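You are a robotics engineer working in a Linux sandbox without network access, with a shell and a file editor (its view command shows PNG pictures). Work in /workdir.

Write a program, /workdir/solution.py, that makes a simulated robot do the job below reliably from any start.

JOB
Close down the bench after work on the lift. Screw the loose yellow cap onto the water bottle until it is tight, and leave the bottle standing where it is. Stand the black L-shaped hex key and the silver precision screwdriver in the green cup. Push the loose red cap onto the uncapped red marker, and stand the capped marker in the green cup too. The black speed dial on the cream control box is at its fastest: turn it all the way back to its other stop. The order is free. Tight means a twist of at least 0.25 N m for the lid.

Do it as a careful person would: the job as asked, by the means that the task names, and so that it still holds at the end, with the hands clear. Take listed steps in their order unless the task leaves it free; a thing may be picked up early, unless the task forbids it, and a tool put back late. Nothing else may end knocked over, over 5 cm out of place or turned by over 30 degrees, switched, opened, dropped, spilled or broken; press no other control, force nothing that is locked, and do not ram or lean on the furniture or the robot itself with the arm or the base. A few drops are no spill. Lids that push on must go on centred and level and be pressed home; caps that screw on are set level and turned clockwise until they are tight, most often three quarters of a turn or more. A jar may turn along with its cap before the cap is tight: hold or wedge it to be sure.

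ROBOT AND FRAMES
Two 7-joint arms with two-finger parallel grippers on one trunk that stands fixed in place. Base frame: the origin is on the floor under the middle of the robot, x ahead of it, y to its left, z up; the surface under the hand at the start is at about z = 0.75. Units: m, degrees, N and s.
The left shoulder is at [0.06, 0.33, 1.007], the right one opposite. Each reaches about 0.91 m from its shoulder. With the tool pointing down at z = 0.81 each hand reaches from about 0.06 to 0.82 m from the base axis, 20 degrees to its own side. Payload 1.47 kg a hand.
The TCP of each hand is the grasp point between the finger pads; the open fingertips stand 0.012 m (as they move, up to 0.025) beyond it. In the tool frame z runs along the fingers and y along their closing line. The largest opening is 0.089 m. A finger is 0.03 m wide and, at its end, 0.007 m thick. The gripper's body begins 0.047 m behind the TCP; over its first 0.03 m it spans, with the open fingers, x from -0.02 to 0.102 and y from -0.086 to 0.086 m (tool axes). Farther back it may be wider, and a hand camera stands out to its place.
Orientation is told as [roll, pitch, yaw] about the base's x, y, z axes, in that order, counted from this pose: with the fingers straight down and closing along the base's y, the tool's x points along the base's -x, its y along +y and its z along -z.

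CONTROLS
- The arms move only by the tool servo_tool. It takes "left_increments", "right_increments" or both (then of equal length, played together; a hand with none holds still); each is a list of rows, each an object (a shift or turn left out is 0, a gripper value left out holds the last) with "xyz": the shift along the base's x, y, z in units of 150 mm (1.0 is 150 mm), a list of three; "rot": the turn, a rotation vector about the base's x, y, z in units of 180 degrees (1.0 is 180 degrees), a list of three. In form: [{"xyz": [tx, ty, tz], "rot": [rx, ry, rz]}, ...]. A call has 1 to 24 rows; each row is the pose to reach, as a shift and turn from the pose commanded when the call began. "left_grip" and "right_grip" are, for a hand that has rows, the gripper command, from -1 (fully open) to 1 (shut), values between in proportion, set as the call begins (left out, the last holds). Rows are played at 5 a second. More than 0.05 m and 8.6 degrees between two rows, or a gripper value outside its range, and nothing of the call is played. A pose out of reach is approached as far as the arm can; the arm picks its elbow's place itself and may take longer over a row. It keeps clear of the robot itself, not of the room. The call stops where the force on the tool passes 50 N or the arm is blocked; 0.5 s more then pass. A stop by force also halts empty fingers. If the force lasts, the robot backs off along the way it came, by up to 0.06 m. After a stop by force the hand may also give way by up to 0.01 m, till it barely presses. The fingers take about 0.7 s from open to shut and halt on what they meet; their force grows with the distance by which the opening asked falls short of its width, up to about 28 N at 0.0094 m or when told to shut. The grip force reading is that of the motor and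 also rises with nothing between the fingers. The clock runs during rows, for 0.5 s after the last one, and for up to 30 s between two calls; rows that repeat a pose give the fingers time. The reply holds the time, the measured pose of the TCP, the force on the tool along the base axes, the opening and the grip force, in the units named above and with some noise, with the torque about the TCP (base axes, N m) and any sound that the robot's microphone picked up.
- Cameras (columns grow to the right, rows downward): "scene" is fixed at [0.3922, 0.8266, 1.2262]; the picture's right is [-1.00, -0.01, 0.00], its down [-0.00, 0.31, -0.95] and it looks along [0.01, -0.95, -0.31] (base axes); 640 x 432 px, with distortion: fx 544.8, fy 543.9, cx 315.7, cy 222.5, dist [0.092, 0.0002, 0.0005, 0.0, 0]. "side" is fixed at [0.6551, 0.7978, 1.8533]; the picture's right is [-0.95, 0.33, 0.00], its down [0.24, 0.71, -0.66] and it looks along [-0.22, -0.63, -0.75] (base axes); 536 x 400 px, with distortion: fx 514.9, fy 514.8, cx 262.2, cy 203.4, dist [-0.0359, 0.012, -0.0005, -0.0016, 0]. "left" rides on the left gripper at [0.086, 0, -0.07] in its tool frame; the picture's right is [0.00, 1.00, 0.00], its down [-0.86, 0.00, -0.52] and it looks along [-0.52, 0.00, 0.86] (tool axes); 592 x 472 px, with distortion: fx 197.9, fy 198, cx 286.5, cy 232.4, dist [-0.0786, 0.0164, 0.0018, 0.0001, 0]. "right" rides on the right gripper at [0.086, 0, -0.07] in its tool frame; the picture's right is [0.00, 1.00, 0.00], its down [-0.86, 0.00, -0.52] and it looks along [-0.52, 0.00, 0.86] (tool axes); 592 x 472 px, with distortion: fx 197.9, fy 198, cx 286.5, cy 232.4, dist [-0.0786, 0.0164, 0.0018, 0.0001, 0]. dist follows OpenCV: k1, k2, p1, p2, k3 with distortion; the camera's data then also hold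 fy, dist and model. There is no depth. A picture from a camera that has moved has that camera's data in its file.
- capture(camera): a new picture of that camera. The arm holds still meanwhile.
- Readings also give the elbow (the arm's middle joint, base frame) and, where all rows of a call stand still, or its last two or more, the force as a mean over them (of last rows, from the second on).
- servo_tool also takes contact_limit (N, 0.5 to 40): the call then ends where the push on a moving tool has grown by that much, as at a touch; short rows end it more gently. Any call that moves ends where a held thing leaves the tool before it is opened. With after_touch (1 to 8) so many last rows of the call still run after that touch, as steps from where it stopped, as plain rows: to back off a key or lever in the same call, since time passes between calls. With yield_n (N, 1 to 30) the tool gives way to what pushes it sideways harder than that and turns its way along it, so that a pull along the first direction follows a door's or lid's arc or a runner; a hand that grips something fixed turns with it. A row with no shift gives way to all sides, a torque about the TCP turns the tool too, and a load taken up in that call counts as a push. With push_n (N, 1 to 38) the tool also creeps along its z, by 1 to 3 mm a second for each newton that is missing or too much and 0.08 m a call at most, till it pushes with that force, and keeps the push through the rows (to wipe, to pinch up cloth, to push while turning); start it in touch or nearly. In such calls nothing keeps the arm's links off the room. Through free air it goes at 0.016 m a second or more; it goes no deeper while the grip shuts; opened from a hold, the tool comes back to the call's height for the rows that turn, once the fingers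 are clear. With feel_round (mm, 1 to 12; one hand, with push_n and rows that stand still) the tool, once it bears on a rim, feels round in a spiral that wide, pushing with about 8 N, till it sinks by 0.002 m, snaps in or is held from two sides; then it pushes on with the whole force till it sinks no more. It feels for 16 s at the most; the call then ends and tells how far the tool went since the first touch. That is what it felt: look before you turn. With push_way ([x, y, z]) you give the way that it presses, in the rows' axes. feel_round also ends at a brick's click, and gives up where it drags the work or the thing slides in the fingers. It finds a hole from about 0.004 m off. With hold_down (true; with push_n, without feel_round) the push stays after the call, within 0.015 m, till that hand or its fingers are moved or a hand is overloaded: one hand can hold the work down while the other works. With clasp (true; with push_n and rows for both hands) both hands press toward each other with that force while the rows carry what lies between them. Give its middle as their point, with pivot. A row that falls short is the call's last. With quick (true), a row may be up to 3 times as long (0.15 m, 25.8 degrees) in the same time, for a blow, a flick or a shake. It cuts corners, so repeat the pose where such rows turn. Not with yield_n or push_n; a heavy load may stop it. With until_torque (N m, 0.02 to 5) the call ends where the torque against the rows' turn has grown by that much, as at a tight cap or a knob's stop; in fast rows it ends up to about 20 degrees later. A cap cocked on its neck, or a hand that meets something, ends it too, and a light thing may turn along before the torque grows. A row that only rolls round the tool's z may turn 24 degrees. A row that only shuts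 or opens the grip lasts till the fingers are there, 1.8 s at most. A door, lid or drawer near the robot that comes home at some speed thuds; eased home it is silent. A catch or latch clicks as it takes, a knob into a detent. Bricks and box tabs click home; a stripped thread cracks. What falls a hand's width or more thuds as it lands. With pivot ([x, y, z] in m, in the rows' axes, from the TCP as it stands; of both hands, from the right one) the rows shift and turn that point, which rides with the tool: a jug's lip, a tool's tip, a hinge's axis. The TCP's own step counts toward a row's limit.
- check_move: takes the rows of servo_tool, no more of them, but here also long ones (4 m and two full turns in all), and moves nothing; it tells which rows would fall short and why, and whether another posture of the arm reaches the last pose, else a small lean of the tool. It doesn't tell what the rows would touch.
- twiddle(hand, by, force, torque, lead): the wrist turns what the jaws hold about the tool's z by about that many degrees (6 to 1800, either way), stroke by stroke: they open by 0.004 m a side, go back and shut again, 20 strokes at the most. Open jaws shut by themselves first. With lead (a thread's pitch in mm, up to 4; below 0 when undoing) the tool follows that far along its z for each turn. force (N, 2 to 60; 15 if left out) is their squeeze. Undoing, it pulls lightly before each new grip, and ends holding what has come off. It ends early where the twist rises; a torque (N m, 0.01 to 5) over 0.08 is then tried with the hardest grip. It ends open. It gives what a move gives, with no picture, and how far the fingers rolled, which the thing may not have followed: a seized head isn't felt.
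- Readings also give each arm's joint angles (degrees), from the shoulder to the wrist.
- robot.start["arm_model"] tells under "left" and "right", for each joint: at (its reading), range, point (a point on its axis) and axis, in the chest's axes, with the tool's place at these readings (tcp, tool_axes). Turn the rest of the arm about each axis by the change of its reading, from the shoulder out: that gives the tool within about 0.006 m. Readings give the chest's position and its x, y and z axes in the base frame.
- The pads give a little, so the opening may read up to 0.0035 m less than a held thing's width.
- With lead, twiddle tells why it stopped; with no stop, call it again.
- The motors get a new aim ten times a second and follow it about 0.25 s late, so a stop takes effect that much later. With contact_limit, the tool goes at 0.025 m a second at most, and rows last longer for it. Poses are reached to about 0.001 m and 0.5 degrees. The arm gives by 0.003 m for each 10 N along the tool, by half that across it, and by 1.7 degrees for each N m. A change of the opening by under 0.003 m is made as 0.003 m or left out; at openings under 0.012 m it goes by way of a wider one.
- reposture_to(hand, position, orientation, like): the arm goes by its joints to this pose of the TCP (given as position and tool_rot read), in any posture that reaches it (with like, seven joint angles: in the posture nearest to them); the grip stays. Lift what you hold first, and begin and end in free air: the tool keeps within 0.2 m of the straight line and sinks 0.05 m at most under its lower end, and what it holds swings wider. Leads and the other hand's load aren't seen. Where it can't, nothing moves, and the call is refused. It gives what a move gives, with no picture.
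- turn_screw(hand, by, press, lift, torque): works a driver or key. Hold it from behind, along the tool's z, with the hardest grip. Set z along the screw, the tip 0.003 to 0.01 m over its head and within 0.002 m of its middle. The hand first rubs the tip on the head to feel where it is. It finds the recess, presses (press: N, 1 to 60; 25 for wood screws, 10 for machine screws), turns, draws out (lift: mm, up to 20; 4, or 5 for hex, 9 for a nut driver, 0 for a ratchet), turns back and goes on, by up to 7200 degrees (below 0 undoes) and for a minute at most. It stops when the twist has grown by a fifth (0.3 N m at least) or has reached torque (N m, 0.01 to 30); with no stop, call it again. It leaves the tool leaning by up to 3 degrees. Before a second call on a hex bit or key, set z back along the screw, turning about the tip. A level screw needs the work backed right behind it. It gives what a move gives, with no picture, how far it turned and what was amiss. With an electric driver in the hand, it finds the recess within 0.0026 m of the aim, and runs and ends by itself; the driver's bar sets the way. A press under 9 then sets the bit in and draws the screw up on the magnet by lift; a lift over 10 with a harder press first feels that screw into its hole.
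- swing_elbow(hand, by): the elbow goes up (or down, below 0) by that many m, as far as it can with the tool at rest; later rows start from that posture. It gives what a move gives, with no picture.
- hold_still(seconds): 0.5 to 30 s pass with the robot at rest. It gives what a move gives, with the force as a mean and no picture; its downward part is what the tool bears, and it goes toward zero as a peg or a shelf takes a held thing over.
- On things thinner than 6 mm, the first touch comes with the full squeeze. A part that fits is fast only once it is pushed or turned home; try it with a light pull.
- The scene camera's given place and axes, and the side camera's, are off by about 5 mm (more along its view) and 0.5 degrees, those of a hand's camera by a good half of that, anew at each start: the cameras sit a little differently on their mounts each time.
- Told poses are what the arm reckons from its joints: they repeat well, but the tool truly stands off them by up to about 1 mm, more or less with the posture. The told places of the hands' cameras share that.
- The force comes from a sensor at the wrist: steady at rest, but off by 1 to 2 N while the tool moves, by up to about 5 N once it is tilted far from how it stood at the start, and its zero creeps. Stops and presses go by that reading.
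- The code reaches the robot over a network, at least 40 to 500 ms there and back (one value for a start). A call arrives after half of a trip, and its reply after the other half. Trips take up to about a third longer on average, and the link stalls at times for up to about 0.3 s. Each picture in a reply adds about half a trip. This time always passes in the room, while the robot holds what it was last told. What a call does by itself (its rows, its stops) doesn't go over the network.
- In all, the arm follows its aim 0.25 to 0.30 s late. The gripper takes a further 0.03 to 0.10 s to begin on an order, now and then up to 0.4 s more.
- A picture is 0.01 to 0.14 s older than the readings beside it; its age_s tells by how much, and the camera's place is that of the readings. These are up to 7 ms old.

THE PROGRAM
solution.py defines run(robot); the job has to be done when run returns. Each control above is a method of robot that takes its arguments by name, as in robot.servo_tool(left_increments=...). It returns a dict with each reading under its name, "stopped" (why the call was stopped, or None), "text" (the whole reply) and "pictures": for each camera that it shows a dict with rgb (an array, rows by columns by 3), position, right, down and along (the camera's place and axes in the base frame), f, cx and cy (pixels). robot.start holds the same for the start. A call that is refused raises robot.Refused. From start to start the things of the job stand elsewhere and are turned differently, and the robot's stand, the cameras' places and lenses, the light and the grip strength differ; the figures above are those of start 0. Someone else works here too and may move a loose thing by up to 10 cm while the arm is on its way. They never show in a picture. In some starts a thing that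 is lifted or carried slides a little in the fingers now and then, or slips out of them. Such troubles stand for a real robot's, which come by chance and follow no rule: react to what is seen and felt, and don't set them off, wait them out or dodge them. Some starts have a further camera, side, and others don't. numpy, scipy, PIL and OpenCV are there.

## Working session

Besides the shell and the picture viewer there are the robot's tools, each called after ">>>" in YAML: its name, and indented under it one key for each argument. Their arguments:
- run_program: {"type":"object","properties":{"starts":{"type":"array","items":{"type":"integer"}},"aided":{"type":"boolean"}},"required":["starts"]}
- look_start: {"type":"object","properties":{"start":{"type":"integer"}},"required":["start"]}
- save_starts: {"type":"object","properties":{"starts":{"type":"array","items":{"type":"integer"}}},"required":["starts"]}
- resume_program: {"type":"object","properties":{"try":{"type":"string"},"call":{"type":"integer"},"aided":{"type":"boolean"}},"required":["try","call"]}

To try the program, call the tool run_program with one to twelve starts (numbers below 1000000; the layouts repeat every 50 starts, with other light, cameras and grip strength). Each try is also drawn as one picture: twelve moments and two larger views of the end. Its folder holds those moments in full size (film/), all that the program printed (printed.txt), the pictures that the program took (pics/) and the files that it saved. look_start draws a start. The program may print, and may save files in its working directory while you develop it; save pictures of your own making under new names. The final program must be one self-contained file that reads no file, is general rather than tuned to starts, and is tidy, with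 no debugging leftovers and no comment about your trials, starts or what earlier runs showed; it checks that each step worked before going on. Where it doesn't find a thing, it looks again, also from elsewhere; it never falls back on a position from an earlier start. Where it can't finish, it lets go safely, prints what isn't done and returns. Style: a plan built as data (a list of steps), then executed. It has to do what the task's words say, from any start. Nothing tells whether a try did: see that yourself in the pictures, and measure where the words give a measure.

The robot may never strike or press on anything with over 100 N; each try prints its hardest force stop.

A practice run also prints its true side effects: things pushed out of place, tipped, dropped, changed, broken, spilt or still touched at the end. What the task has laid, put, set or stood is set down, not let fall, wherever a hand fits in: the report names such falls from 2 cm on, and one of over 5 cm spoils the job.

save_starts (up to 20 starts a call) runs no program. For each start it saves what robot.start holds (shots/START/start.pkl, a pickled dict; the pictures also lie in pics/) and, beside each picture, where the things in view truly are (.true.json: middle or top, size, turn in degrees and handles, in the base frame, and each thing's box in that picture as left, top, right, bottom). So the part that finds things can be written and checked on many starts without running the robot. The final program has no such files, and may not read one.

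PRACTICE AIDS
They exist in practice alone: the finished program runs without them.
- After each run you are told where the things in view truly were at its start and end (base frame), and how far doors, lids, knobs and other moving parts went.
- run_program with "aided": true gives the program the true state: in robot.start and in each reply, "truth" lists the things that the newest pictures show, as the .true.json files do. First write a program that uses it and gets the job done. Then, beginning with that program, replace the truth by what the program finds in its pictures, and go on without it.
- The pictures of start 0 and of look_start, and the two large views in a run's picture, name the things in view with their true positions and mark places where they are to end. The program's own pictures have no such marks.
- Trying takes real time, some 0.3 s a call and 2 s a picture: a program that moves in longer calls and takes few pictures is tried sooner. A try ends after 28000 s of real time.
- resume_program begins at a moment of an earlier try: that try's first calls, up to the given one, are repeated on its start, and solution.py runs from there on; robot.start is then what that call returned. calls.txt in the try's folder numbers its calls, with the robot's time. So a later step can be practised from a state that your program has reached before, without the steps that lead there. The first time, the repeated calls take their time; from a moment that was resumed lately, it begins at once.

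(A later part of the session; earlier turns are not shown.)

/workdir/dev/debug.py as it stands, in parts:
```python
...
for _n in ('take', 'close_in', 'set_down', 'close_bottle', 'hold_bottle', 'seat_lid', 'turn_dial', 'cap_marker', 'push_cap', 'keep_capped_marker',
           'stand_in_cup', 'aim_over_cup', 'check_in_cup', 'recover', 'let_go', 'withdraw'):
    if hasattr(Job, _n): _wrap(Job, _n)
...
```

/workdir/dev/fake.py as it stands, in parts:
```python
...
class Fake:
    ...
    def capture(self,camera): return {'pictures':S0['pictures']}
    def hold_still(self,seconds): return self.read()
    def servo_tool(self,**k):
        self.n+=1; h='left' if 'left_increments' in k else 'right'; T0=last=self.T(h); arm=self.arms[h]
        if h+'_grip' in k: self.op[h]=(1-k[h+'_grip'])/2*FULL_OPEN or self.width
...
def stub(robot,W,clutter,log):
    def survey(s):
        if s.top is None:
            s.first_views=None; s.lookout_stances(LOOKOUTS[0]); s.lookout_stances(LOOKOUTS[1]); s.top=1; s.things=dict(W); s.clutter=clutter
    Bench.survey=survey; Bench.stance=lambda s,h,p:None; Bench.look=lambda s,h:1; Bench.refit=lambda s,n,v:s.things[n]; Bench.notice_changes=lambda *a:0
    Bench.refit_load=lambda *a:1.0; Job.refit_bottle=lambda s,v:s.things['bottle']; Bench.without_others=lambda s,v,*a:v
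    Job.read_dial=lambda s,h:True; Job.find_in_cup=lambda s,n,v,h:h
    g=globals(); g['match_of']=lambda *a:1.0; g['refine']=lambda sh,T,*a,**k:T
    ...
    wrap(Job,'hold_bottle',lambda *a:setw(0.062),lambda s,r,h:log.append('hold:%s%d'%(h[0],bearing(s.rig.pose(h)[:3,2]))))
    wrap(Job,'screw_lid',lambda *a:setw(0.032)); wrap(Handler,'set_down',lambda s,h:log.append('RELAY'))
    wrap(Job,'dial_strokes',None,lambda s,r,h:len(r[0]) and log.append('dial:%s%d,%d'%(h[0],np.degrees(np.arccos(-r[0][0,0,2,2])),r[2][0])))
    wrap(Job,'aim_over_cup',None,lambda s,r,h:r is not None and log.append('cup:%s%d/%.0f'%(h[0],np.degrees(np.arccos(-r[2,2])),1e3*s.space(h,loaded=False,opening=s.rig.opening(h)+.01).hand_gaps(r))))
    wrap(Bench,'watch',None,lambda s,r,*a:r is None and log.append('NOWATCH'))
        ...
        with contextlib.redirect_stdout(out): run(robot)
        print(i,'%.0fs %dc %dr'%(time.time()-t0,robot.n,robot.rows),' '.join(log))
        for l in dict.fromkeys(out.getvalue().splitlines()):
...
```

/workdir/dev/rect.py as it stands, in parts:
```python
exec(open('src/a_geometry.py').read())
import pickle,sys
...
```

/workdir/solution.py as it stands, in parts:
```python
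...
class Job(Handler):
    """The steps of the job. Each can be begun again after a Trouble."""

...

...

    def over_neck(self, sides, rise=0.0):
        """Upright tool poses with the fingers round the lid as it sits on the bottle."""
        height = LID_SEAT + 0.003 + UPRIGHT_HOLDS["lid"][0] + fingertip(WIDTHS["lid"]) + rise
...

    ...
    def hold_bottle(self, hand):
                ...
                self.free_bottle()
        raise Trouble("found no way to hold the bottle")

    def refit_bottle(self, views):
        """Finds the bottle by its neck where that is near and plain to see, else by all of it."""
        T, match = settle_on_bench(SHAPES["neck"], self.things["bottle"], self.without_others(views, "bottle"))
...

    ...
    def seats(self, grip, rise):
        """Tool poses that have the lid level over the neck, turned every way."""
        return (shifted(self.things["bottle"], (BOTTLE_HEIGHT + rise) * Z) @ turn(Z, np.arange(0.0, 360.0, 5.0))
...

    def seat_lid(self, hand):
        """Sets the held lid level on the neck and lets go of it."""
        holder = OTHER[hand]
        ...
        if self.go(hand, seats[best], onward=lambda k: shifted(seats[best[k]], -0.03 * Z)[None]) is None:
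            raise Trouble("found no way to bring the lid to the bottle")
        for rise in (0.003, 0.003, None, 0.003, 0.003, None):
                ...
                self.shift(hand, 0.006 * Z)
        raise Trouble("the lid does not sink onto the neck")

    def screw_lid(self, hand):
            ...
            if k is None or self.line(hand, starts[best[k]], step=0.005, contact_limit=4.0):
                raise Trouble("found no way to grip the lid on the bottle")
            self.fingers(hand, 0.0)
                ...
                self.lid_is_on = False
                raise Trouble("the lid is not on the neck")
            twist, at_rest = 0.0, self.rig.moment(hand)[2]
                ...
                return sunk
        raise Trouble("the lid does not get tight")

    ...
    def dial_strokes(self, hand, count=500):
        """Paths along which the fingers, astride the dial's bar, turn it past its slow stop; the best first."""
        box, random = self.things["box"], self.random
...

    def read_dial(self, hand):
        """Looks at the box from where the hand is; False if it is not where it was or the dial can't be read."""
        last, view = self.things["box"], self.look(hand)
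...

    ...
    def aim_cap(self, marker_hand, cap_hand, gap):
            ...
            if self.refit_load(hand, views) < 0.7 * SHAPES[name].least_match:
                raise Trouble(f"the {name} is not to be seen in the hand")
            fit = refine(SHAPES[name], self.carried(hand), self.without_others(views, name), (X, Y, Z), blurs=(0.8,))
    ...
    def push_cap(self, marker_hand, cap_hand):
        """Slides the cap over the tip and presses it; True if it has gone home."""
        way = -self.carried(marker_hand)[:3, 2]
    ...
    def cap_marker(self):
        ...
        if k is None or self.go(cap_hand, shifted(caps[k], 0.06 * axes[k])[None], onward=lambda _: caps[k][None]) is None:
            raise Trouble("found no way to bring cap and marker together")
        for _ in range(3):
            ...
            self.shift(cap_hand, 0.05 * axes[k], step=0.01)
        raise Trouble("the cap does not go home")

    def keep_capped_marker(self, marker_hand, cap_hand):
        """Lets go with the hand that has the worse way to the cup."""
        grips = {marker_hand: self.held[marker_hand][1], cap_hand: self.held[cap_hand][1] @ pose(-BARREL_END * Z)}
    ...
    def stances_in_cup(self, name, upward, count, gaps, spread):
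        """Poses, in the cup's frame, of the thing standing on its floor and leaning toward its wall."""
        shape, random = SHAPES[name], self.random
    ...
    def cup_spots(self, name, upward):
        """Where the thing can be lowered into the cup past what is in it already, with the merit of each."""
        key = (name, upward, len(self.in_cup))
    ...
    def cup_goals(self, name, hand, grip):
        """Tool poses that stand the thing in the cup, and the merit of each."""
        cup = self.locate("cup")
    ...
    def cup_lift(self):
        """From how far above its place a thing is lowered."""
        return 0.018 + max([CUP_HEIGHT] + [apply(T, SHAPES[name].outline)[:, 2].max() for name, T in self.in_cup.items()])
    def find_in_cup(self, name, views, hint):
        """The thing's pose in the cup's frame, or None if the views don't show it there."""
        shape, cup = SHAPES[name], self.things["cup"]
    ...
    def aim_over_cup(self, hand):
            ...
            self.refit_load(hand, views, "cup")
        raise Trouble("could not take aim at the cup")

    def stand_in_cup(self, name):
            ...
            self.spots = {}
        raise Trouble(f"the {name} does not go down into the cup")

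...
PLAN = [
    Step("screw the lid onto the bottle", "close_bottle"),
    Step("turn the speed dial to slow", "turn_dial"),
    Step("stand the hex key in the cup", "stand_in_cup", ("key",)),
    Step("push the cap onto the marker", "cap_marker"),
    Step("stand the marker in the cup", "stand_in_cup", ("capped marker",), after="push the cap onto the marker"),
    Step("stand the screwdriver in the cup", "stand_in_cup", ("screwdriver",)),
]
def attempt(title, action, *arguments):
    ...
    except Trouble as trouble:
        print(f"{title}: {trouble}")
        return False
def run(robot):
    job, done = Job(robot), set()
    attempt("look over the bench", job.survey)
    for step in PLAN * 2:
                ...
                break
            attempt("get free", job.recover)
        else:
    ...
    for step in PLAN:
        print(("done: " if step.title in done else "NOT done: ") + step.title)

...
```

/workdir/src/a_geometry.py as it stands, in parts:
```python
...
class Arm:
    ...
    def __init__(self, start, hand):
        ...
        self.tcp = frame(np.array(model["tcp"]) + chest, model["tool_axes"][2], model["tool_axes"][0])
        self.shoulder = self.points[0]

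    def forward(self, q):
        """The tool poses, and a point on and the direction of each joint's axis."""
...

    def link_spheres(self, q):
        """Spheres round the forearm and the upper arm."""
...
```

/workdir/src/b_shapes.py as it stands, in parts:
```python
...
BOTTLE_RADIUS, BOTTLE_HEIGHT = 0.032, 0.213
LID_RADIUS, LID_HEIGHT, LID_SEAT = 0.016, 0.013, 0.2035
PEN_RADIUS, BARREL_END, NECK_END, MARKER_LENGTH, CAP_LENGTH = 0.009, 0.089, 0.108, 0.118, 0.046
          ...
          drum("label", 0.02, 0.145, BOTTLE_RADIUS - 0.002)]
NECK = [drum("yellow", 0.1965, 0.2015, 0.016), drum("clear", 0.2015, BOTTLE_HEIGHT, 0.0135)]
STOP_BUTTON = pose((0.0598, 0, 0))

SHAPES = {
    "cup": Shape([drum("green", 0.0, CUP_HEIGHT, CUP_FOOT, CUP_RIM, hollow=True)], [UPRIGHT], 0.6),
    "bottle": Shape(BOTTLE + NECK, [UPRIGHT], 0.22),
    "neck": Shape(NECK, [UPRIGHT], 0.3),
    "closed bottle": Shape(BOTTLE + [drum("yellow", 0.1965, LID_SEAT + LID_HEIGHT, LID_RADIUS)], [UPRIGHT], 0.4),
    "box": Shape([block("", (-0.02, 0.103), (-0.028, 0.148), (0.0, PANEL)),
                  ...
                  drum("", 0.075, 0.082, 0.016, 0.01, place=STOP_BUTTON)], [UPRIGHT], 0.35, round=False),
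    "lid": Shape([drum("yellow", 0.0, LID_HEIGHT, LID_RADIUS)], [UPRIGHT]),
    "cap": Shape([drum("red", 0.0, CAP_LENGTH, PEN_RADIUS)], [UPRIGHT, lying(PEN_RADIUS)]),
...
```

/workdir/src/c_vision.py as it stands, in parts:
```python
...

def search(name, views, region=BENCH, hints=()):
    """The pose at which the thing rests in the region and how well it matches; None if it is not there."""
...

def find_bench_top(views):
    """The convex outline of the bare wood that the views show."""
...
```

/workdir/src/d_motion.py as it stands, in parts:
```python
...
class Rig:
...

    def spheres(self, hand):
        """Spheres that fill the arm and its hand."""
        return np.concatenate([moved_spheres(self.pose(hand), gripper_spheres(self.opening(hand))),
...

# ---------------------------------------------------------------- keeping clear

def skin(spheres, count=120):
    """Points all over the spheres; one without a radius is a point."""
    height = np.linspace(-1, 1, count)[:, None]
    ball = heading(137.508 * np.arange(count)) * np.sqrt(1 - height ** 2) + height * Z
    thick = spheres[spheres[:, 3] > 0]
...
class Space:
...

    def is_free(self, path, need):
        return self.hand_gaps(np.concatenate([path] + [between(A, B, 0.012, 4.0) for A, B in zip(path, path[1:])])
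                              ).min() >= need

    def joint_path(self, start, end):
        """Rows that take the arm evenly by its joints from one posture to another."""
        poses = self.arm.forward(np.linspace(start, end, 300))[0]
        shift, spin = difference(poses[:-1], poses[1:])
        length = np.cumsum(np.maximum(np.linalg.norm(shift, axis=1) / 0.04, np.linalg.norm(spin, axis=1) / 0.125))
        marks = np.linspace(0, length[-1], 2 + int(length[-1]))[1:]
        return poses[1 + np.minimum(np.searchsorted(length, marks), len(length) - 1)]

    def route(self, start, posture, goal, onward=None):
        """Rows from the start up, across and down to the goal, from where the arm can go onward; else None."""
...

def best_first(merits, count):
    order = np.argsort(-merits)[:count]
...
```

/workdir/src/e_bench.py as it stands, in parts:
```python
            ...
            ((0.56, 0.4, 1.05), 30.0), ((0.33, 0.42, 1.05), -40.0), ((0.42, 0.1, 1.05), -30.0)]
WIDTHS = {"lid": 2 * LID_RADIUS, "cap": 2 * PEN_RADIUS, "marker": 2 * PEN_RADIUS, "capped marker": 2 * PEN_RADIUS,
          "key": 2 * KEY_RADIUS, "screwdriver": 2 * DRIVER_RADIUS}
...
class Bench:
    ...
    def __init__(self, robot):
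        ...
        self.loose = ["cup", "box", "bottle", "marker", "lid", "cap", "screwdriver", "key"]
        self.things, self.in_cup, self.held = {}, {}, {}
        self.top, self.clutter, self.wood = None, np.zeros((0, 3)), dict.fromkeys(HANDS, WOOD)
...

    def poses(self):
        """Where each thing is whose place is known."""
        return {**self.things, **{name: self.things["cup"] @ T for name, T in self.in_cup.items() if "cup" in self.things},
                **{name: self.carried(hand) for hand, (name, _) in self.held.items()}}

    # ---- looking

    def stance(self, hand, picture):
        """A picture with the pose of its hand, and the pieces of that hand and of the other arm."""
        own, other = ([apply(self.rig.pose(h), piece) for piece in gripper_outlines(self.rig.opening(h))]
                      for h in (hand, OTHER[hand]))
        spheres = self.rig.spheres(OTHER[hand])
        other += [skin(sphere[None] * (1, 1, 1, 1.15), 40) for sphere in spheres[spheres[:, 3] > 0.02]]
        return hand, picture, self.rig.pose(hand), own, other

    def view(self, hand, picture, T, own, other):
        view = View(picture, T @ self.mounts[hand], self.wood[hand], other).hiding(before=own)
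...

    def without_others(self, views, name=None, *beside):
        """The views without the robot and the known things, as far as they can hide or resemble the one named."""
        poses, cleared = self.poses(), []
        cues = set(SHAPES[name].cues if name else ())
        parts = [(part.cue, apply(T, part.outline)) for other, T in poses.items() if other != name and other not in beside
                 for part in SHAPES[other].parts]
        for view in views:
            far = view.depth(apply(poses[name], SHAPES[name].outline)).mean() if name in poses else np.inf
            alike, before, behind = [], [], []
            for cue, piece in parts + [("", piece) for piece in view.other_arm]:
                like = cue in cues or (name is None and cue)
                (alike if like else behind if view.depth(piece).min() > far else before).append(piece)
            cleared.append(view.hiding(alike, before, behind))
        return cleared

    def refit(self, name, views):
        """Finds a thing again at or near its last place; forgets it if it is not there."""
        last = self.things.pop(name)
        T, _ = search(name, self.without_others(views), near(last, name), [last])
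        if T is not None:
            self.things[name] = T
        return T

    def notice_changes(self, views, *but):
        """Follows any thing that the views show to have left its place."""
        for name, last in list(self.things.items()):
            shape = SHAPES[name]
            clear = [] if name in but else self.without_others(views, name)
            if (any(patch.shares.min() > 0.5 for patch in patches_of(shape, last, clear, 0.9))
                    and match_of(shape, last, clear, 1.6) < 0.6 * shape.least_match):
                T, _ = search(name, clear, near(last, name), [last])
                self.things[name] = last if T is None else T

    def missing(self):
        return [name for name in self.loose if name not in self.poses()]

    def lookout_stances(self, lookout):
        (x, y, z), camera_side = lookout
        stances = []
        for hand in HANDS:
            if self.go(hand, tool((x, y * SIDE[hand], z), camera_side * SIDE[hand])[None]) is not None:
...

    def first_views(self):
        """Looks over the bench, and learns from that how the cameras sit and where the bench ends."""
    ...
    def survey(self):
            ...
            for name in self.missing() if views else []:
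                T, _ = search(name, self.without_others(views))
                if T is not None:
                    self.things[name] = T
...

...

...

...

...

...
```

```bash
cd /workdir && cat dev/e1.py; cut -c1-210 dev/f1.txt | head -30; export OMP_NUM_THREADS=1; (timeout 200 python dev/t2.py 19 1 | tail -6 | cut -c1-230) & (timeout 200 python dev/t2.py 22 1 | tail -6| cut -c1-230) ; wait
```

```text
def run(robot):
    job=Job(robot); from_truth(job,robot.start['truth']); rig=job.rig; h='right'; rng=np.random.default_rng(1)
    job.park('left'); res={}
    def tip(): return mm(apply(rig.pose(h),finger_corners(rig.opening(h)))[:,2].min())
    for lean in (0,47):
      for rep in range(4):
        for gap,op in [(0.0012,.022),(0.0012,.013),(0,.022),(0,.013),(-.001,.022),(-.001,.013)]:
            K=job.things['key']; side=rng.uniform(0.0005,0.002)*np.sign(0.342-K[0,3]+0.012)
            G=straddle(at(K,(0,0,.05 if lean==0 else .084))+side*X,bearing(-K[:3,2])+rng.uniform(-1,1),np.float64(lean),0.0,op,TABLE+gap)
            if job.go(h,shifted(G,0.012*Z)[None],op) is None: print('no route'); continue
            job.line(h,G,step=0.004)
            f0=rig.force(h); t0=tip()
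            job.fingers(h,0.0); o=rig.opening(h)
            res.setdefault((lean,gap,op),[]).append('%.1f/%.0fN:%.1f'%(t0-750,f0[2],o*1e3))
            job.fingers(h,0.016); job.shift(h,0.012*Z); from_truth(job,robot.capture(camera=h)['truth'])
    for k,v in res.items(): print(k,*v)
lookout_stances left 0 1 [51, -29, -16, 113, -8, 95, -144] -> [-5, -23, 8, 126, 3, 77, 82]
lookout_stances right 0 1 [54, -20, -16, 114, -6, 85, -140] -> [3, -23, 1, 126, 0, 77, 84]
lookout_stances left 0 1 [-5, -23, 8, 126, 3, 77, 82] -> [6, 8, 14, 94, -2, 78, 31]
lookout_stances right 0 1 [3, -23, 1, 126, 0, 77, 84] -> [14, 8, 5, 94, -1, 78, 30]
park left 0 3 [6, 8, 14, 94, -2, 78, 31] -> [-21, -34, -12, 128, -7, 85, 39]
hover_over right 0 5 [14, 8, 5, 94, -1, 78, 30] -> [13, 46, 4, 70, -3, 65, 23]
park right 0 3 [13, 46, 4, 70, -3, 65, 23] -> [-14, -36, -17, 128, -10, 86, 43]
hold_bottle left 0 8 [-21, -34, -12, 128, -7, 85, 39] -> [9, 36, 3, 87, 75, 93, -125]
seat_lid right 0 8 [-14, -36, -17, 128, -10, 86, 43] -> [13, 9, 15, 99, -2, 72, 53]
screw_lid right 0 8 [13, 10, 15, 103, -3, 67, 54] -> [-1, 10, 30, 99, -5, 72, -160]
park right 0 3 [17, 9, 10, 99, -2, 73, 110] -> [-3, -38, -25, 128, -15, 88, 48]
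turn_dial left 0 6 [10, 48, 3, 86, 74, 89, -135] -> [40, 64, -39, 51, 36, 52, -21]
hover_over left 0 5 [44, 73, -57, 42, 39, 63, 71] -> [68, 13, -43, 127, 14, 45, -62]
set_down left 0 6 [68, 13, -43, 127, 14, 45, -62] -> [56, 12, -31, 131, 10, 40, -150]
hover_over left 0 5 [58, 9, -33, 130, 7, 44, -148] -> [73, -6, -33, 152, -93, 38, 133]
aim_over_cup left 0 5 [73, -6, -33, 152, -93, 38, 133] -> [156, -32, -117, 93, -55, 83, -81]
watch right 0 6 [-3, -38, -25, 128, -15, 88, 48] -> [20, 38, 59, 100, -97, 75, 112]
park right None 3 [20, 38, 59, 100, -97, 75, 112] -> [[-38.0, -34.0, -0.0, 129.0, -0.0, 85.0, 32.0], [-38.0, -30.0, -0.0, 113.0, -0.0, 97.0, 32.0]]
watch left 0 6 [156, -32, -117, 93, -55, 83, -81] -> [144, -22, -124, 106, -23, 56, 16]
park left 0 3 [144, -22, -124, 106, -23, 56, 16] -> [108, 37, -157, 128, 14, 87, 16]
hover_over right 0 5 [20, 38, 59, 100, -97, 75, 112] -> [-13, 48, 71, 107, -61, 63, 81]
park right 0 3 [-13, 48, 71, 107, -60, 63, 81] -> [-123, 74, 138, 123, -46, 117, 88]
hover_over left 0 5 [108, 37, -157, 128, 14, 87, 16] -> [130, 22, -113, 143, 27, 49, -3]
park left 0 3 [132, 20, -115, 143, 25, 48, -1] -> [109, 37, -157, 128, 13, 87, 17]
cap_marker right 0 5 [-123, 74, 138, 123, -46, 117, 88] -> [-26, 54, 97, 113, -64, 70, 26]
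cap_marker left 0 1 [109, 37, -157, 128, 13, 87, 17] -> [146, -34, -157, 102, 48, 106, -51]
park right 0 3 [-29, 51, 105, 111, -59, 76, 24] -> [-123, 74, 138, 123, -46, 117, 88]
aim_over_cup left 0 6 [149, -29, -155, 112, 52, 100, -54] -> [171, -32, -143, 72, -22, 86, -51]
watch right 0 6 [-123, 74, 138, 123, -46, 117, 88] -> [-81, -29, 134, 108, -67, 28, 110]
park right 0 3 [-81, -29, 134, 108, -67, 28, 110] -> [-120, 77, 139, 122, -48, 119, 90]
screw_lid left 0 8 [9, 19, 5, 88, 7, 86, -147] -> [10, 9, 8, 99, -1, 72, -167]
   SHORT left [   9.    9.    9.  103.   -1.   68. -183.] ['close_bottle', 'w', 'screw_lid', 'play', 'play']
park right 0 3 [16, 59, 4, 70, 79, 86, -129] -> [-10, -36, -20, 128, -11, 86, 44]
turn_dial left None 6 [-30, 90, 130, 92, -88, 130, -175] -> [[21.0, 44.0, 1.0, 78.0, 4.0, 34.0, -10.0], [21.0, 43.0, 1.0, 80.0, 4.0, 32.0, -10.0]]
turn the speed dial to slow: the dial did not get to its slow stop
turn_dial left None 6 [-30, 90, 130, 92, -88, 130, -175] -> [[21.0, 43.0, 1.0, 80.0, 4.0, 32.0, -10.0], [21.0, 43.0, 1.0, 80.0, 4.0, 32.0, -10.0]]
park right 0 3 [-29, 51, 105, 111, -59, 76, 24] -> [-123, 74, 138, 123, -46, 117, 88]
aim_over_cup left 0 6 [149, -29, -155, 112, 52, 100, -54] -> [171, -32, -143, 72, -22, 86, -51]
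watch right 0 6 [-123, 74, 138, 123, -46, 117, 88] -> [-81, -29, 134, 108, -67, 28, 110]
park right 0 3 [-81, -29, 134, 108, -67, 28, 110] -> [-120, 77, 139, 122, -48, 119, 90]
watch left 0 6 [171, -32, -143, 72, -22, 86, -51] -> [172, -10, -153, 115, -18, 45, 44]
park left None 3 [172, -10, -153, 115, -18, 45, 44] -> [[-38.0, -33.0, 0.0, 129.0, 0.0, 85.0, 32.0], [-38.0, -30.0, 0.0, 113.0, 0.0, 97.0, 32.0]]
```

```bash
cd /workdir && cat > dev/t3.py <<'E'
exec(open('dev/off.py').read())
last={}
for f in sorted(glob.glob(rundir(11)+'/s[0-3]*.pkl')):
    s=load(f)['state']
    for h in HANDS:
        q=np.array(s[h+'_joint angles'])
        if h in last and abs(q-last[h]).max()<35: continue
        last[h]=q; arm=Arm(S0,h); T=reading_to_pose(s[h+'_position'],s[h+'_tool_rot'])
        print(f[-7:-4],h[0],q.round().astype(int).tolist(),np.degrees(arm.solve(T[None])[0][0]).round().astype(int).tolist())
E
python dev/t3.py; cut -d' ' -f1-4 runs/011_start0/calls.txt | tail -1
```

```text
000 l [51, -29, -16, 113, -8, 95, -144] [27, -27, 0, 113, 0, 95, -153]
000 r [54, -20, -16, 114, -6, 85, -140] [34, -19, 0, 115, 0, 85, -146]
003 l [-7, -23, 10, 126, 4, 77, 81] [5, -23, 0, 126, 0, 77, 85]
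006 r [3, -23, 2, 126, 1, 77, 84] [5, -23, 0, 126, 0, 77, 84]
008 l [4, 8, 16, 94, -2, 78, 31] [19, 8, 0, 94, 0, 78, 29]
010 r [13, 8, 7, 94, -1, 78, 30] [19, 8, 0, 94, 0, 79, 30]
013 l [-22, -34, -11, 128, -6, 86, 39] [-38, -33, 0, 128, 0, 85, 31]
023 l [-82, -73, 110, 62, -15, 93, 100] [73, 54, -9, 59, -63, 112, 118]
023 r [-11, -36, -19, 128, -11, 87, 45] [-38, -33, 0, 129, 0, 85, 32]
032 r [32, 19, 1, 86, 0, 76, -113] [33, 19, 0, 85, 0, 76, -113]
050 l [-31, -27, 29, 126, 13, 79, 73] [5, -23, 0, 126, 0, 77, 85]
053 r [3, -23, 2, 126, 1, 77, 84] [5, -23, 0, 126, 0, 77, 85]
056 l [-10, 49, 40, 80, -36, 40, 8] [16, 42, 2, 81, 6, 35, -15]
056 r [-4, -38, -23, 128, -14, 87, 47] [-38, -34, 0, 129, 0, 85, 32]
058 l [-32, -27, 30, 125, 13, 79, 72] [5, -23, 0, 126, 0, 77, 85]
060 r [2, -23, 2, 126, 1, 77, 84] [5, -23, 0, 126, 0, 77, 85]
063 l [-11, 50, 40, 79, -37, 41, 8] [17, 42, 2, 81, 5, 35, -15]
063 r [-5, -37, -23, 128, -14, 87, 47] [-38, -33, 0, 128, 0, 85, 32]
071 l [19, 56, 12, 53, -34, 69, 87] [27, 55, -5, 54, -19, 66, 82]
075 l [-27, -34, -8, 129, -5, 85, 37] [-38, -34, 0, 129, 0, 85, 32]
075 r [78, 4, -30, 142, 102, 25, -133] [55, 3, -5, 142, 102, 23, -133]
089 r [95, 25, -45, 113, 13, 56, 129] [54, 18, -1, 113, -7, 56, 143]
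095 l [-19, -25, 20, 126, 8, 78, 77] [5, -23, 0, 126, 0, 77, 85]
097 r [76, -44, -50, 124, -32, 88, 116] [5, -23, 0, 126, 0, 77, 85]
101 l [-27, -34, -8, 129, -4, 85, 37] [-39, -34, 0, 129, 0, 85, 31]
101 r [91, 41, -42, 90, 32, 60, -57] [58, 33, 0, 92, 1, 54, -39]
115 r [107, 58, -71, 91, 56, 74, 116] [59, 31, 0, 94, 0, 55, 147]
129 r [93, 23, -45, 125, 100, 41, -120] [42, 18, 11, 125, 91, 24, -122]
132 r [100, 45, -53, 93, 40, 62, -55] [60, 31, 0, 95, 0, 53, -32]
161 r [100, 18, -43, 131, 118, 29, -127] [55, 14, 5, 129, 120, 18, -137]
172 l [0, 42, 15, 74, 37, 101, -127] [7, 41, 4, 73, 43, 104, -130]
172 r [91, 19, -47, 100, -10, 79, -48] [51, 14, -1, 99, -23, 82, -39]
183 l [-28, -34, -8, 129, -4, 85, 36] [-38, -34, 0, 129, 0, 85, 31]
183 r [92, -10, -43, 136, -39, 42, 77] [48, -8, 0, 137, -29, 38, 70]
185 r [82, 26, -33, 111, 9, 41, 45] [53, 22, -2, 111, -11, 41, 58]
195 l [3, -21, 10, 156, 5, 46, 14] [13, -21, 0, 156, 0, 45, 18]
195 r [41, -61, -43, 125, -38, 104, 75] [-38, -33, 0, 129, 0, 85, 31]
207 l [-11, 24, 20, 120, 74, 84, 146] [3, 23, 5, 120, 77, 89, 145]
207 r [110, -67, -68, 138, -58, 70, -2] [26, -17, 0, 142, 17, 45, -58]
247 r [151, -66, -86, 109, -60, 62, -13] [37, 12, 3, 112, 28, 44, -69]
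262 l [-19, -17, 11, 168, 122, 72, 102] [22, -19, -31, 167, 118, 61, 97]
274 l [39, 49, 28, 46, -34, 130, -20] [52, 46, -2, 47, -18, 125, -29]
274 r [72, -31, 2, 158, -70, 54, 114] [69, -31, 5, 158, -69, 52, 113]
285 l [46, 24, 5, 89, -14, 81, 143] [50, 24, 0, 89, -12, 81, 141]
285 r [38, -59, -42, 125, -36, 102, 73] [-38, -34, 0, 129, 0, 85, 31]
289 l [29, 46, 19, 73, 8, 74, -119] [40, 45, 3, 73, 19, 75, -125]
300 l [58, 4, 17, 120, -75, 84, -58] [74, 4, 0, 121, -74, 83, -58]
300 r [120, -97, -74, 112, -45, 81, -58] [2, 12, 2, 112, 48, 83, -127]
312 l [32, 11, 4, 106, 12, 66, -109] [35, 11, 1, 106, 13, 66, -109]
312 r [28, -51, -40, 126, -30, 97, 66] [-38, -33, 0, 128, 0, 85, 32]
315 l [8, -23, -3, 126, -1, 77, 86] [5, -23, 0, 126, 0, 77, 85]
327 727.4 s servo_tool
```

```bash
cd /workdir && cat > dev/e3.py <<'E'
def run(robot):
    import time
    job=Job(robot); rig=job.rig; h='right'; arm=rig.arms[h]
    for q in ([110,-67,-68,138,-58,70,-2],[5,-23,0,126,0,77,85],[108,37,-157,128,14,87,-160],[20,10,0,100,0,70,160]):
        T=arm.forward(np.radians([q]))[0][0]; p,o=pose_to_reading(T); q0=rig.joints(h); t0=rig.state['t']; A=rig.pose(h)
        P=arm.forward(np.linspace(q0,np.radians(q),21))[0][:,:3,3]; d=np.linalg.norm(P-np.linspace(P[0],P[-1],21),axis=1).max()
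        try:
            r=rig.call('reposture_to',hand=h,position=p,orientation=o,like=q)
            print(q,'->',rig.state[h+'_joint angles'],'%.1f-%.1f s'%(t0,r['t']),r['stopped'],mm(difference(T,rig.pose(h))[0]),'linear dev %.2f sink %.2f'%(d,min(P[0,2],P[-1,2])-P[:,2].min()),r['text'][:150] if q[0]==110 else '')
        except Trouble as e: print(q,e,'linear dev %.2f sink %.2f'%(d,min(P[0,2],P[-1,2])-P[:,2].min()))
E
cat src/[a-z]_*.py dev/exp_head.py dev/e3.py > solution.py
```

```text
(no output)
```

>>> run_program:
  starts: [0]

```text
start 0: the program ran to its end; ended at 20 s after 4 calls; force stops 0; side effects: none; picture: runs/016_start0/film.png
truly, at the start (base frame, m): water bottle middle [0.534, -0.026, 0.856], turned 8.0 degrees; hex key middle [0.342, 0.097, 0.752], turned 86.0 degrees; plastic cup middle [0.439, -0.018, 0.8], turned 14.0 degrees; permanent marker middle [0.449, 0.1, 0.759], turned -90.0 degrees; precision screwdriver middle [0.409, -0.152, 0.759], turned -161.0 degrees; speed dial middle [0.742, 0.097, 0.804], turned to 70.0 degrees (shut 0.0, open 70.0); marker cap middle [0.37, 0.261, 0.773], turned -90.0 degrees; usb stick middle [0.614, -0.017, 0.754], turned -20.0 degrees; lid middle [0.65, -0.1, 0.756], turned -90.0 degrees
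truly, at the end (base frame, m): water bottle middle [0.534, -0.026, 0.856], turned 8.0 degrees; hex key middle [0.342, 0.097, 0.752], turned 86.0 degrees; plastic cup middle [0.439, -0.018, 0.8], turned 14.0 degrees; permanent marker middle [0.449, 0.1, 0.759], turned -90.0 degrees; precision screwdriver middle [0.409, -0.152, 0.759], turned -161.0 degrees; speed dial middle [0.742, 0.097, 0.804], turned to 70.0 degrees (shut 0.0, open 70.0); lid middle [0.65, -0.1, 0.756], turned -90.0 degrees; usb stick middle [0.614, -0.017, 0.754], turned -20.0 degrees; marker cap middle [0.37, 0.261, 0.773], turned -90.0 degrees; probe button middle [0.741, 0.14, 0.798], slid to -0.0 (shut 0.0, open 0.003); emergency stop middle [0.801, 0.103, 0.815], slid to 0.0 (shut 0.0, open 0.007); cycle button middle [0.77, 0.143, 0.798], slid to -0.0 (shut 0.0, open 0.003); down button middle [0.738, 0.173, 0.798], slid to -0.0 (shut 0.0, open 0.003); up button middle [0.766, 0.176, 0.798], slid to -0.0 (shut 0.0, open 0.003); jog box middle [0.778, 0.161, 0.773], turned -84.0 degrees
truly, parts that move: speed dial turns from 0 (shut) to 70 (open) degrees: 70 at the start, 70 to 70 on the way, 70 at the end; probe button slides from 0 (shut) to 3 (open) mm: -0 at the start, -0 to -0 on the way, -0 at the end; ctrl key slides from 0 (shut) to 2 (open) mm: -0 at the start, -0 to -0 on the way, -0 at the end; backtick key slides from 0 (shut) to 2 (open) mm: -0 at the start, -0 to -0 on the way, -0 at the end; tab key slides from 0 (shut) to 2 (open) mm: -0 at the start, -0 to -0 on the way, -0 at the end; esc key slides from 0 (shut) to 2 (open) mm: -0 at the start, -0 to -0 on the way, -0 at the end; caps key slides from 0 (shut) to 2 (open) mm: -0 at the start, -0 to -0 on the way, -0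 at the end; shift key slides from 0 (shut) to 2 (open) mm: -0 at the start, -0 to -0 on the way, -0 at the end
[110, -67, -68, 138, -58, 70, -2] -> [108.2, -62.9, -68.1, 138.5, -55.2, 66.6, -4.1] 0.0-3.5 s None [-0.2, 0.5, -0.5] linear dev 0.09 sink 0.00 t: 3.5
left_position: [0.347, 0.1831, 1.1496]
left_tool_rot: [0.0, 0.0, 0.0]
left_ft_force: [0.0, -0.3, 0.0]
left_moment: [0.05, -0.01, 0.0]
left_open
[5, -23, 0, 126, 0, 77, 85] -> [4.3, -23.0, 0.6, 126.1, 0.3, 77.0, 84.8] 3.5-6.4 s None [-0.1, 0.2, -0.2] linear dev 0.10 sink 0.00 
[108, 37, -157, 128, 14, 87, -160] -> [104.2, 38.0, -154.4, 127.8, 15.6, 87.6, -161.8] 6.4-12.1 s None [0.3, 0.3, -0.3] linear dev 0.17 sink 0.15 
[20, 10, 0, 100, 0, 70, 160] -> [20.5, 10.2, -0.6, 99.9, 0.3, 70.1, 160.0] 12.1-19.5 s None [-0.2, 0.4, -0.8] linear dev 0.15 sink 0.09
```

```bash
cd /workdir && python - <<'E'
p='src/a_geometry.py'; s=open(p).read()
s=s.replace('''        self.shoulder = self.points[0]
''','''        self.shoulder = self.points[0]
        self.roll = np.sign(self.axes[6] @ self.tcp[:3, 2])         # which way the last joint turns the tool
''')
s=s.replace('''    def link_spheres(self, q):''','''    def follow(self, q, path):XX
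    def link_spheres(self, q):''').replace('''    def follow(self, q, path):XX
''','')
open(p,'w').write(s)

p='src/b_shapes.py'; s=open(p).read()
s=s.replace('''NECK = [drum("yellow", 0.1965, 0.2015, 0.016), drum("clear", 0.2015, BOTTLE_HEIGHT, 0.0135)]
''','''NECK = [drum("yellow", 0.198, 0.201, 0.0144), drum("clear", 0.201, BOTTLE_HEIGHT, 0.0144)]
BLURRED_NECK = [drum("yellow", 0.197, 0.2015, 0.0155), drum("clear", 0.2015, BOTTLE_HEIGHT, 0.0135)]
''')
s=s.replace('"bottle": Shape(BOTTLE + NECK,','"bottle": Shape(BOTTLE + BLURRED_NECK,')
s=s.replace('"neck": Shape(NECK, [UPRIGHT], 0.3)','"neck": Shape(NECK, [UPRIGHT], 0.45)')
s=s.replace('drum("yellow", 0.1965, LID_SEAT + LID_HEIGHT, LID_RADIUS)','drum("yellow", 0.198, LID_TIGHT + LID_HEIGHT, LID_RADIUS)')
s=s.replace('LID_RADIUS, LID_HEIGHT, LID_SEAT = 0.016, 0.013, 0.2035','LID_RADIUS, LID_HEIGHT, LID_LOOSE, LID_TIGHT = 0.016, 0.013, 0.2065, 0.2035')
s=s.replace('LID_RADIUS)], [UPRIGHT]),','LID_RADIUS)], [UPRIGHT, lying(LID_RADIUS)]),')
s=s.replace('hollow=True)], [UPRIGHT], 0.6)','hollow=True)], [UPRIGHT], 0.5)')
open(p,'w').write(s)

p='src/c_vision.py'; s=open(p).read()
old=s[s.index('def search(name, views'):s.index('def find_bench_top')]
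new='''def end_for_end(shape, T):
    return turned(T, at(T, shape.spheres[:, :3].mean(0)), T[:3, 0] if abs(T[2, 2]) > 0.9 else Z, 180.0)


def search(name, views, region=BENCH, last=None):
    """The pose at which the thing rests in the region, or None. Its last pose is kept unless another is better."""
    shape = SHAPES[name]
    kept = (None, 0.0) if last is None else settle_on_bench(shape, last, views)
    fits = [(kept[0], kept[1] + 0.06)]
    if kept[1] < 0.7:
        starts = [T for rest in shape.rests for T in guesses(shape, rest, views, region, 8)]
        starts.sort(key=lambda T: -match_of(shape, T, best_views(shape, T, views), 1.5))
        fits += [settle_on_bench(shape, T, views) for T in starts[:3]]
    T, match = max(fits, key=lambda fit: fit[1])
    if match > 0.3 and shape.round and shape.has_heading(T):
        T, match = max((T, match), settle_on_bench(shape, end_for_end(shape, T), views), key=lambda fit: fit[1])
    return T if match >= shape.least_match else None


def hollowness(view, T, height, radius):
    """How much darker the middle of a round thing's end is than its rim."""
    rings = heading(np.arange(0.0, 360.0, 10.0)) * radius * np.array([0.2, 0.45, 0.78, 0.84, 0.9])[:, None, None]
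    light = sample(view.rgb[..., 0], view.project(apply(T, rings + height * Z)))
    return 1 - np.median(light[:2]) / (np.median(light[2:].max(0)) + 1)


'''
s=s.replace(old,new)
open(p,'w').write(s)

p='src/d_motion.py'; s=open(p).read()
s=s.replace('''    def spheres(self, hand):
        """Spheres that fill the arm''','''    def reposture(self, hand, T, posture):
        position, orientation = pose_to_reading(T)
        return self.call("reposture_to", hand=hand, position=position, orientation=orientation,
                         like=np.degrees(posture).tolist())["stopped"]

    def spheres(self, hand):
        """Spheres that fill the arm''')
s=s.replace('''# ---------------------------------------------------------------- keeping clear

''','''# ---------------------------------------------------------------- keeping clear

ALOFT = 1.15            # from this height of the TCP on, an arm may swing freely over all that is on the bench


''')
old=s[s.index('    def is_free(self, path, need):'):s.index('    def joint_path(self')]
new='''    def is_free(self, path, need):
        fine = [between(A, B, 0.012, 4.0) for A, B in zip(path, path[1:])]
        return self.hand_gaps(np.concatenate([path, *fine])).min() >= need

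    def passage(self, posture, *paths):
        """The arm's postures along the paths, or None if it would not get through or its links would touch."""
        postures = self.arm.follow(posture, np.concatenate(paths))
        need = min(0.01, self.link_gaps(posture[None])[0] - 0.003)
        return postures if postures is not None and self.link_gaps(postures).min() > need else None

'''
s=s.replace(old,new)
old=s[s.index('    def route(self, start'):s.index('def best_first')]
new='''    def route(self, start, posture, goal, onward, most_drift):
        """Rows up, across and down to the goal, from where the arm can go onward; None if there are none.

        The servo lets the elbow drift round on the way; it may end that many degrees from its top.
        """
        def raised(T, level, pull):
            rise = max(0.0, level - self.lowest(T))
            return shifted(T, rise * Z + min(pull, rise) * unit((self.arm.shoulder - T[:3, 3]) * (1, 1, 0)))

        ends = self.hand_gaps(np.array([start, goal]))
        needs, floor = np.minimum(ends - 0.002, 0.004), min(self.lowest(start), self.lowest(goal)) - 0.01
        across = 0.02 if len(self.all) == len(self.hand) else 0.03
        for level, pull in [(0.0, 0.0), *itertools.product((0.82, 0.9, 1.0, 1.06, 1.14), (0.0, 0.1))]:
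            up, over = raised(start, level, pull), raised(goal, level, pull)
            rise, fall = between(start, up), between(over, goal)
            if not (self.is_free(np.array([start, up]), needs[0]) and self.is_free(np.array([over, goal]), needs[1])):
                continue
            risen, (wanted, comfort) = self.arm.follow(posture, rise), self.arm.solve(over[None])
            if risen is None or comfort[0] < -0.1:
                continue
            short = np.linalg.norm(difference(up, over)[0]) < 0.04
            need = min(across, self.hand_gaps(np.array([up, over])).min() - 0.002) if short else across
            for middle in (between(up, over), self.joint_path(risen[-1], wanted[0])):
                if self.lowest(middle).min() < floor or not self.is_free(np.array([up, *middle]), max(need, 0.002)):
                    continue
                path = np.array([*rise, up, *middle, over, *fall, goal])
                postures = self.passage(posture, path, onward)
                arrived = None if postures is None else postures[len(path) - 1]
                if arrived is not None and self.arm.comfort(arrived) > -0.03 and abs(arrived[2]) < most_drift:
                    return path
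        return None

    def way_aloft(self, T, posture):
        """Rows from T to where the arm may swing freely, and its posture there; None if there are none."""
        need, inward = min(self.hand_gaps(T) - 0.002, 0.004), (self.arm.shoulder - T[:3, 3]) * (1, 1, 0)
        height = ALOFT + max(0.0, np.linalg.norm(self.all[len(self.hand):, :3], axis=1).max(initial=0.0) - 0.11)
        upright = Rotation.align_vectors([-Z], [T[:3, 2]])[0].as_rotvec()
        for first, pull, part in itertools.product((0.08, 0.2, 0.02), (0.0, 0.5, 1.0), (0.0, 0.5, 1.0)):
            low = shifted(T, first * Z)
            place = low[:3, 3] + pull * (inward - 0.4 * unit(inward)) + max(0.0, height - low[2, 3]) * Z
            high = pose(place, Rotation.from_rotvec(part * upright).as_matrix() @ T[:3, :3])
            path = np.array([T, *between(T, low), *between(low, high)])
            if self.is_free(path, need) and self.is_free(between(low, high)[-2:], 0.035):
                postures = self.passage(posture, path)
                if postures is not None:
                    return path, postures[-1]
        return None

    def detour(self, start, posture, goal, onward):
        """Rows aloft, a posture to swing into there, and rows from it down to the goal; None if there are none."""
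        wanted, comfort = self.arm.solve(goal[None])
        if comfort[0] > -0.03 and self.passage(wanted[0], goal[None], onward) is not None:
            down = self.way_aloft(goal, wanted[0])
            up = down and self.way_aloft(start, posture)
            if up:
                return up[0], down[1], down[0][::-1]
        return None


'''
s=s.replace(old,new)
s=s.replace("it may end that many degrees from its top","it may end that far (radians) from its top")
open(p,'w').write(s)

p='src/e_bench.py'; s=open(p).read()
s=s.replace("self.things, self.in_cup, self.held = {}, {}, {}","self.things, self.in_cup, self.held, self.fallen = {}, {}, {}, set()")
old=s[s.index('    def poses(self):'):s.index('    # ---- looking')]
s=s.replace(old,'''    def poses(self):
        """Where each thing is whose place is known."""
        in_cup = {name: self.things["cup"] @ T for name, T in self.in_cup.items() if "cup" in self.things}
        return {**self.things, **in_cup, **{name: self.carried(hand) for hand, (name, _) in self.held.items()}}

    def missing(self):
        return [name for name in self.loose if name not in self.poses() and name not in self.in_cup]

    def join(self, first, second, whole):
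        """Notes that two things have become one."""
        self.loose = [name for name in self.loose if name not in (first, second)] + [whole]
        self.things.pop(second, None)
        if first in self.things:
            self.things[whole] = self.things.pop(first)

''')
old=s[s.index('    def without_others(self'):s.index('    def first_views(self):')]
s=s.replace(old,'''    def without_others(self, views, name=None, *beside):
        """The views without the robot and the known things, as far as they can hide or resemble the one named."""
        poses, cues, cleared = self.poses(), SHAPES[name].cues if name else (), []
        parts = [(part.cue, apply(T, part.outline)) for other, T in poses.items()
                 if other != name and other not in beside for part in SHAPES[other].parts]
        for view in views:
            far = view.depth(apply(poses[name], SHAPES[name].outline)).mean() if name in poses else np.inf
            alike, before, behind = [], [], []
            for cue, piece in parts + [("", piece) for piece in view.other_arm]:
                (alike if cue in cues else behind if view.depth(piece).min() > far else before).append(piece)
            cleared.append(view.hiding(alike, before, behind))
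        return cleared

    def refit(self, name, views, *beside):
        """Finds a thing again at or near its last place; forgets it if it is not there."""
        views, last = self.without_others(views, name, *beside), self.things.pop(name)
        T = search(name, views, near(last, name), last)
        if T is not None:
            self.things[name] = T
        return T

    def notice_changes(self, views, *but):
        """Follows any thing that the views show to have left its place."""
        for name, last in list(self.things.items()):
            shape = SHAPES[name]
            clear = [] if name in but else self.without_others(views, name)
            if (any(patch.shares.min() > 0.5 for patch in patches_of(shape, last, clear, 0.9))
                    and match_of(shape, last, clear, 1.6) < 0.6 * shape.least_match):
                T = search(name, clear, near(last, name), last)
                self.things[name] = last if T is None else T

    def lookout_stances(self, lookout):
        (x, y, z), camera_side = lookout
        stances = []
        for hand in HANDS:
            goal = tool((x, y * SIDE[hand], z), camera_side * SIDE[hand])
            if hand not in self.held and self.go(hand, goal[None], FULL_OPEN) is not None:
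                stances.append(self.stance(hand, self.rig.picture(hand)))
        return stances

''')
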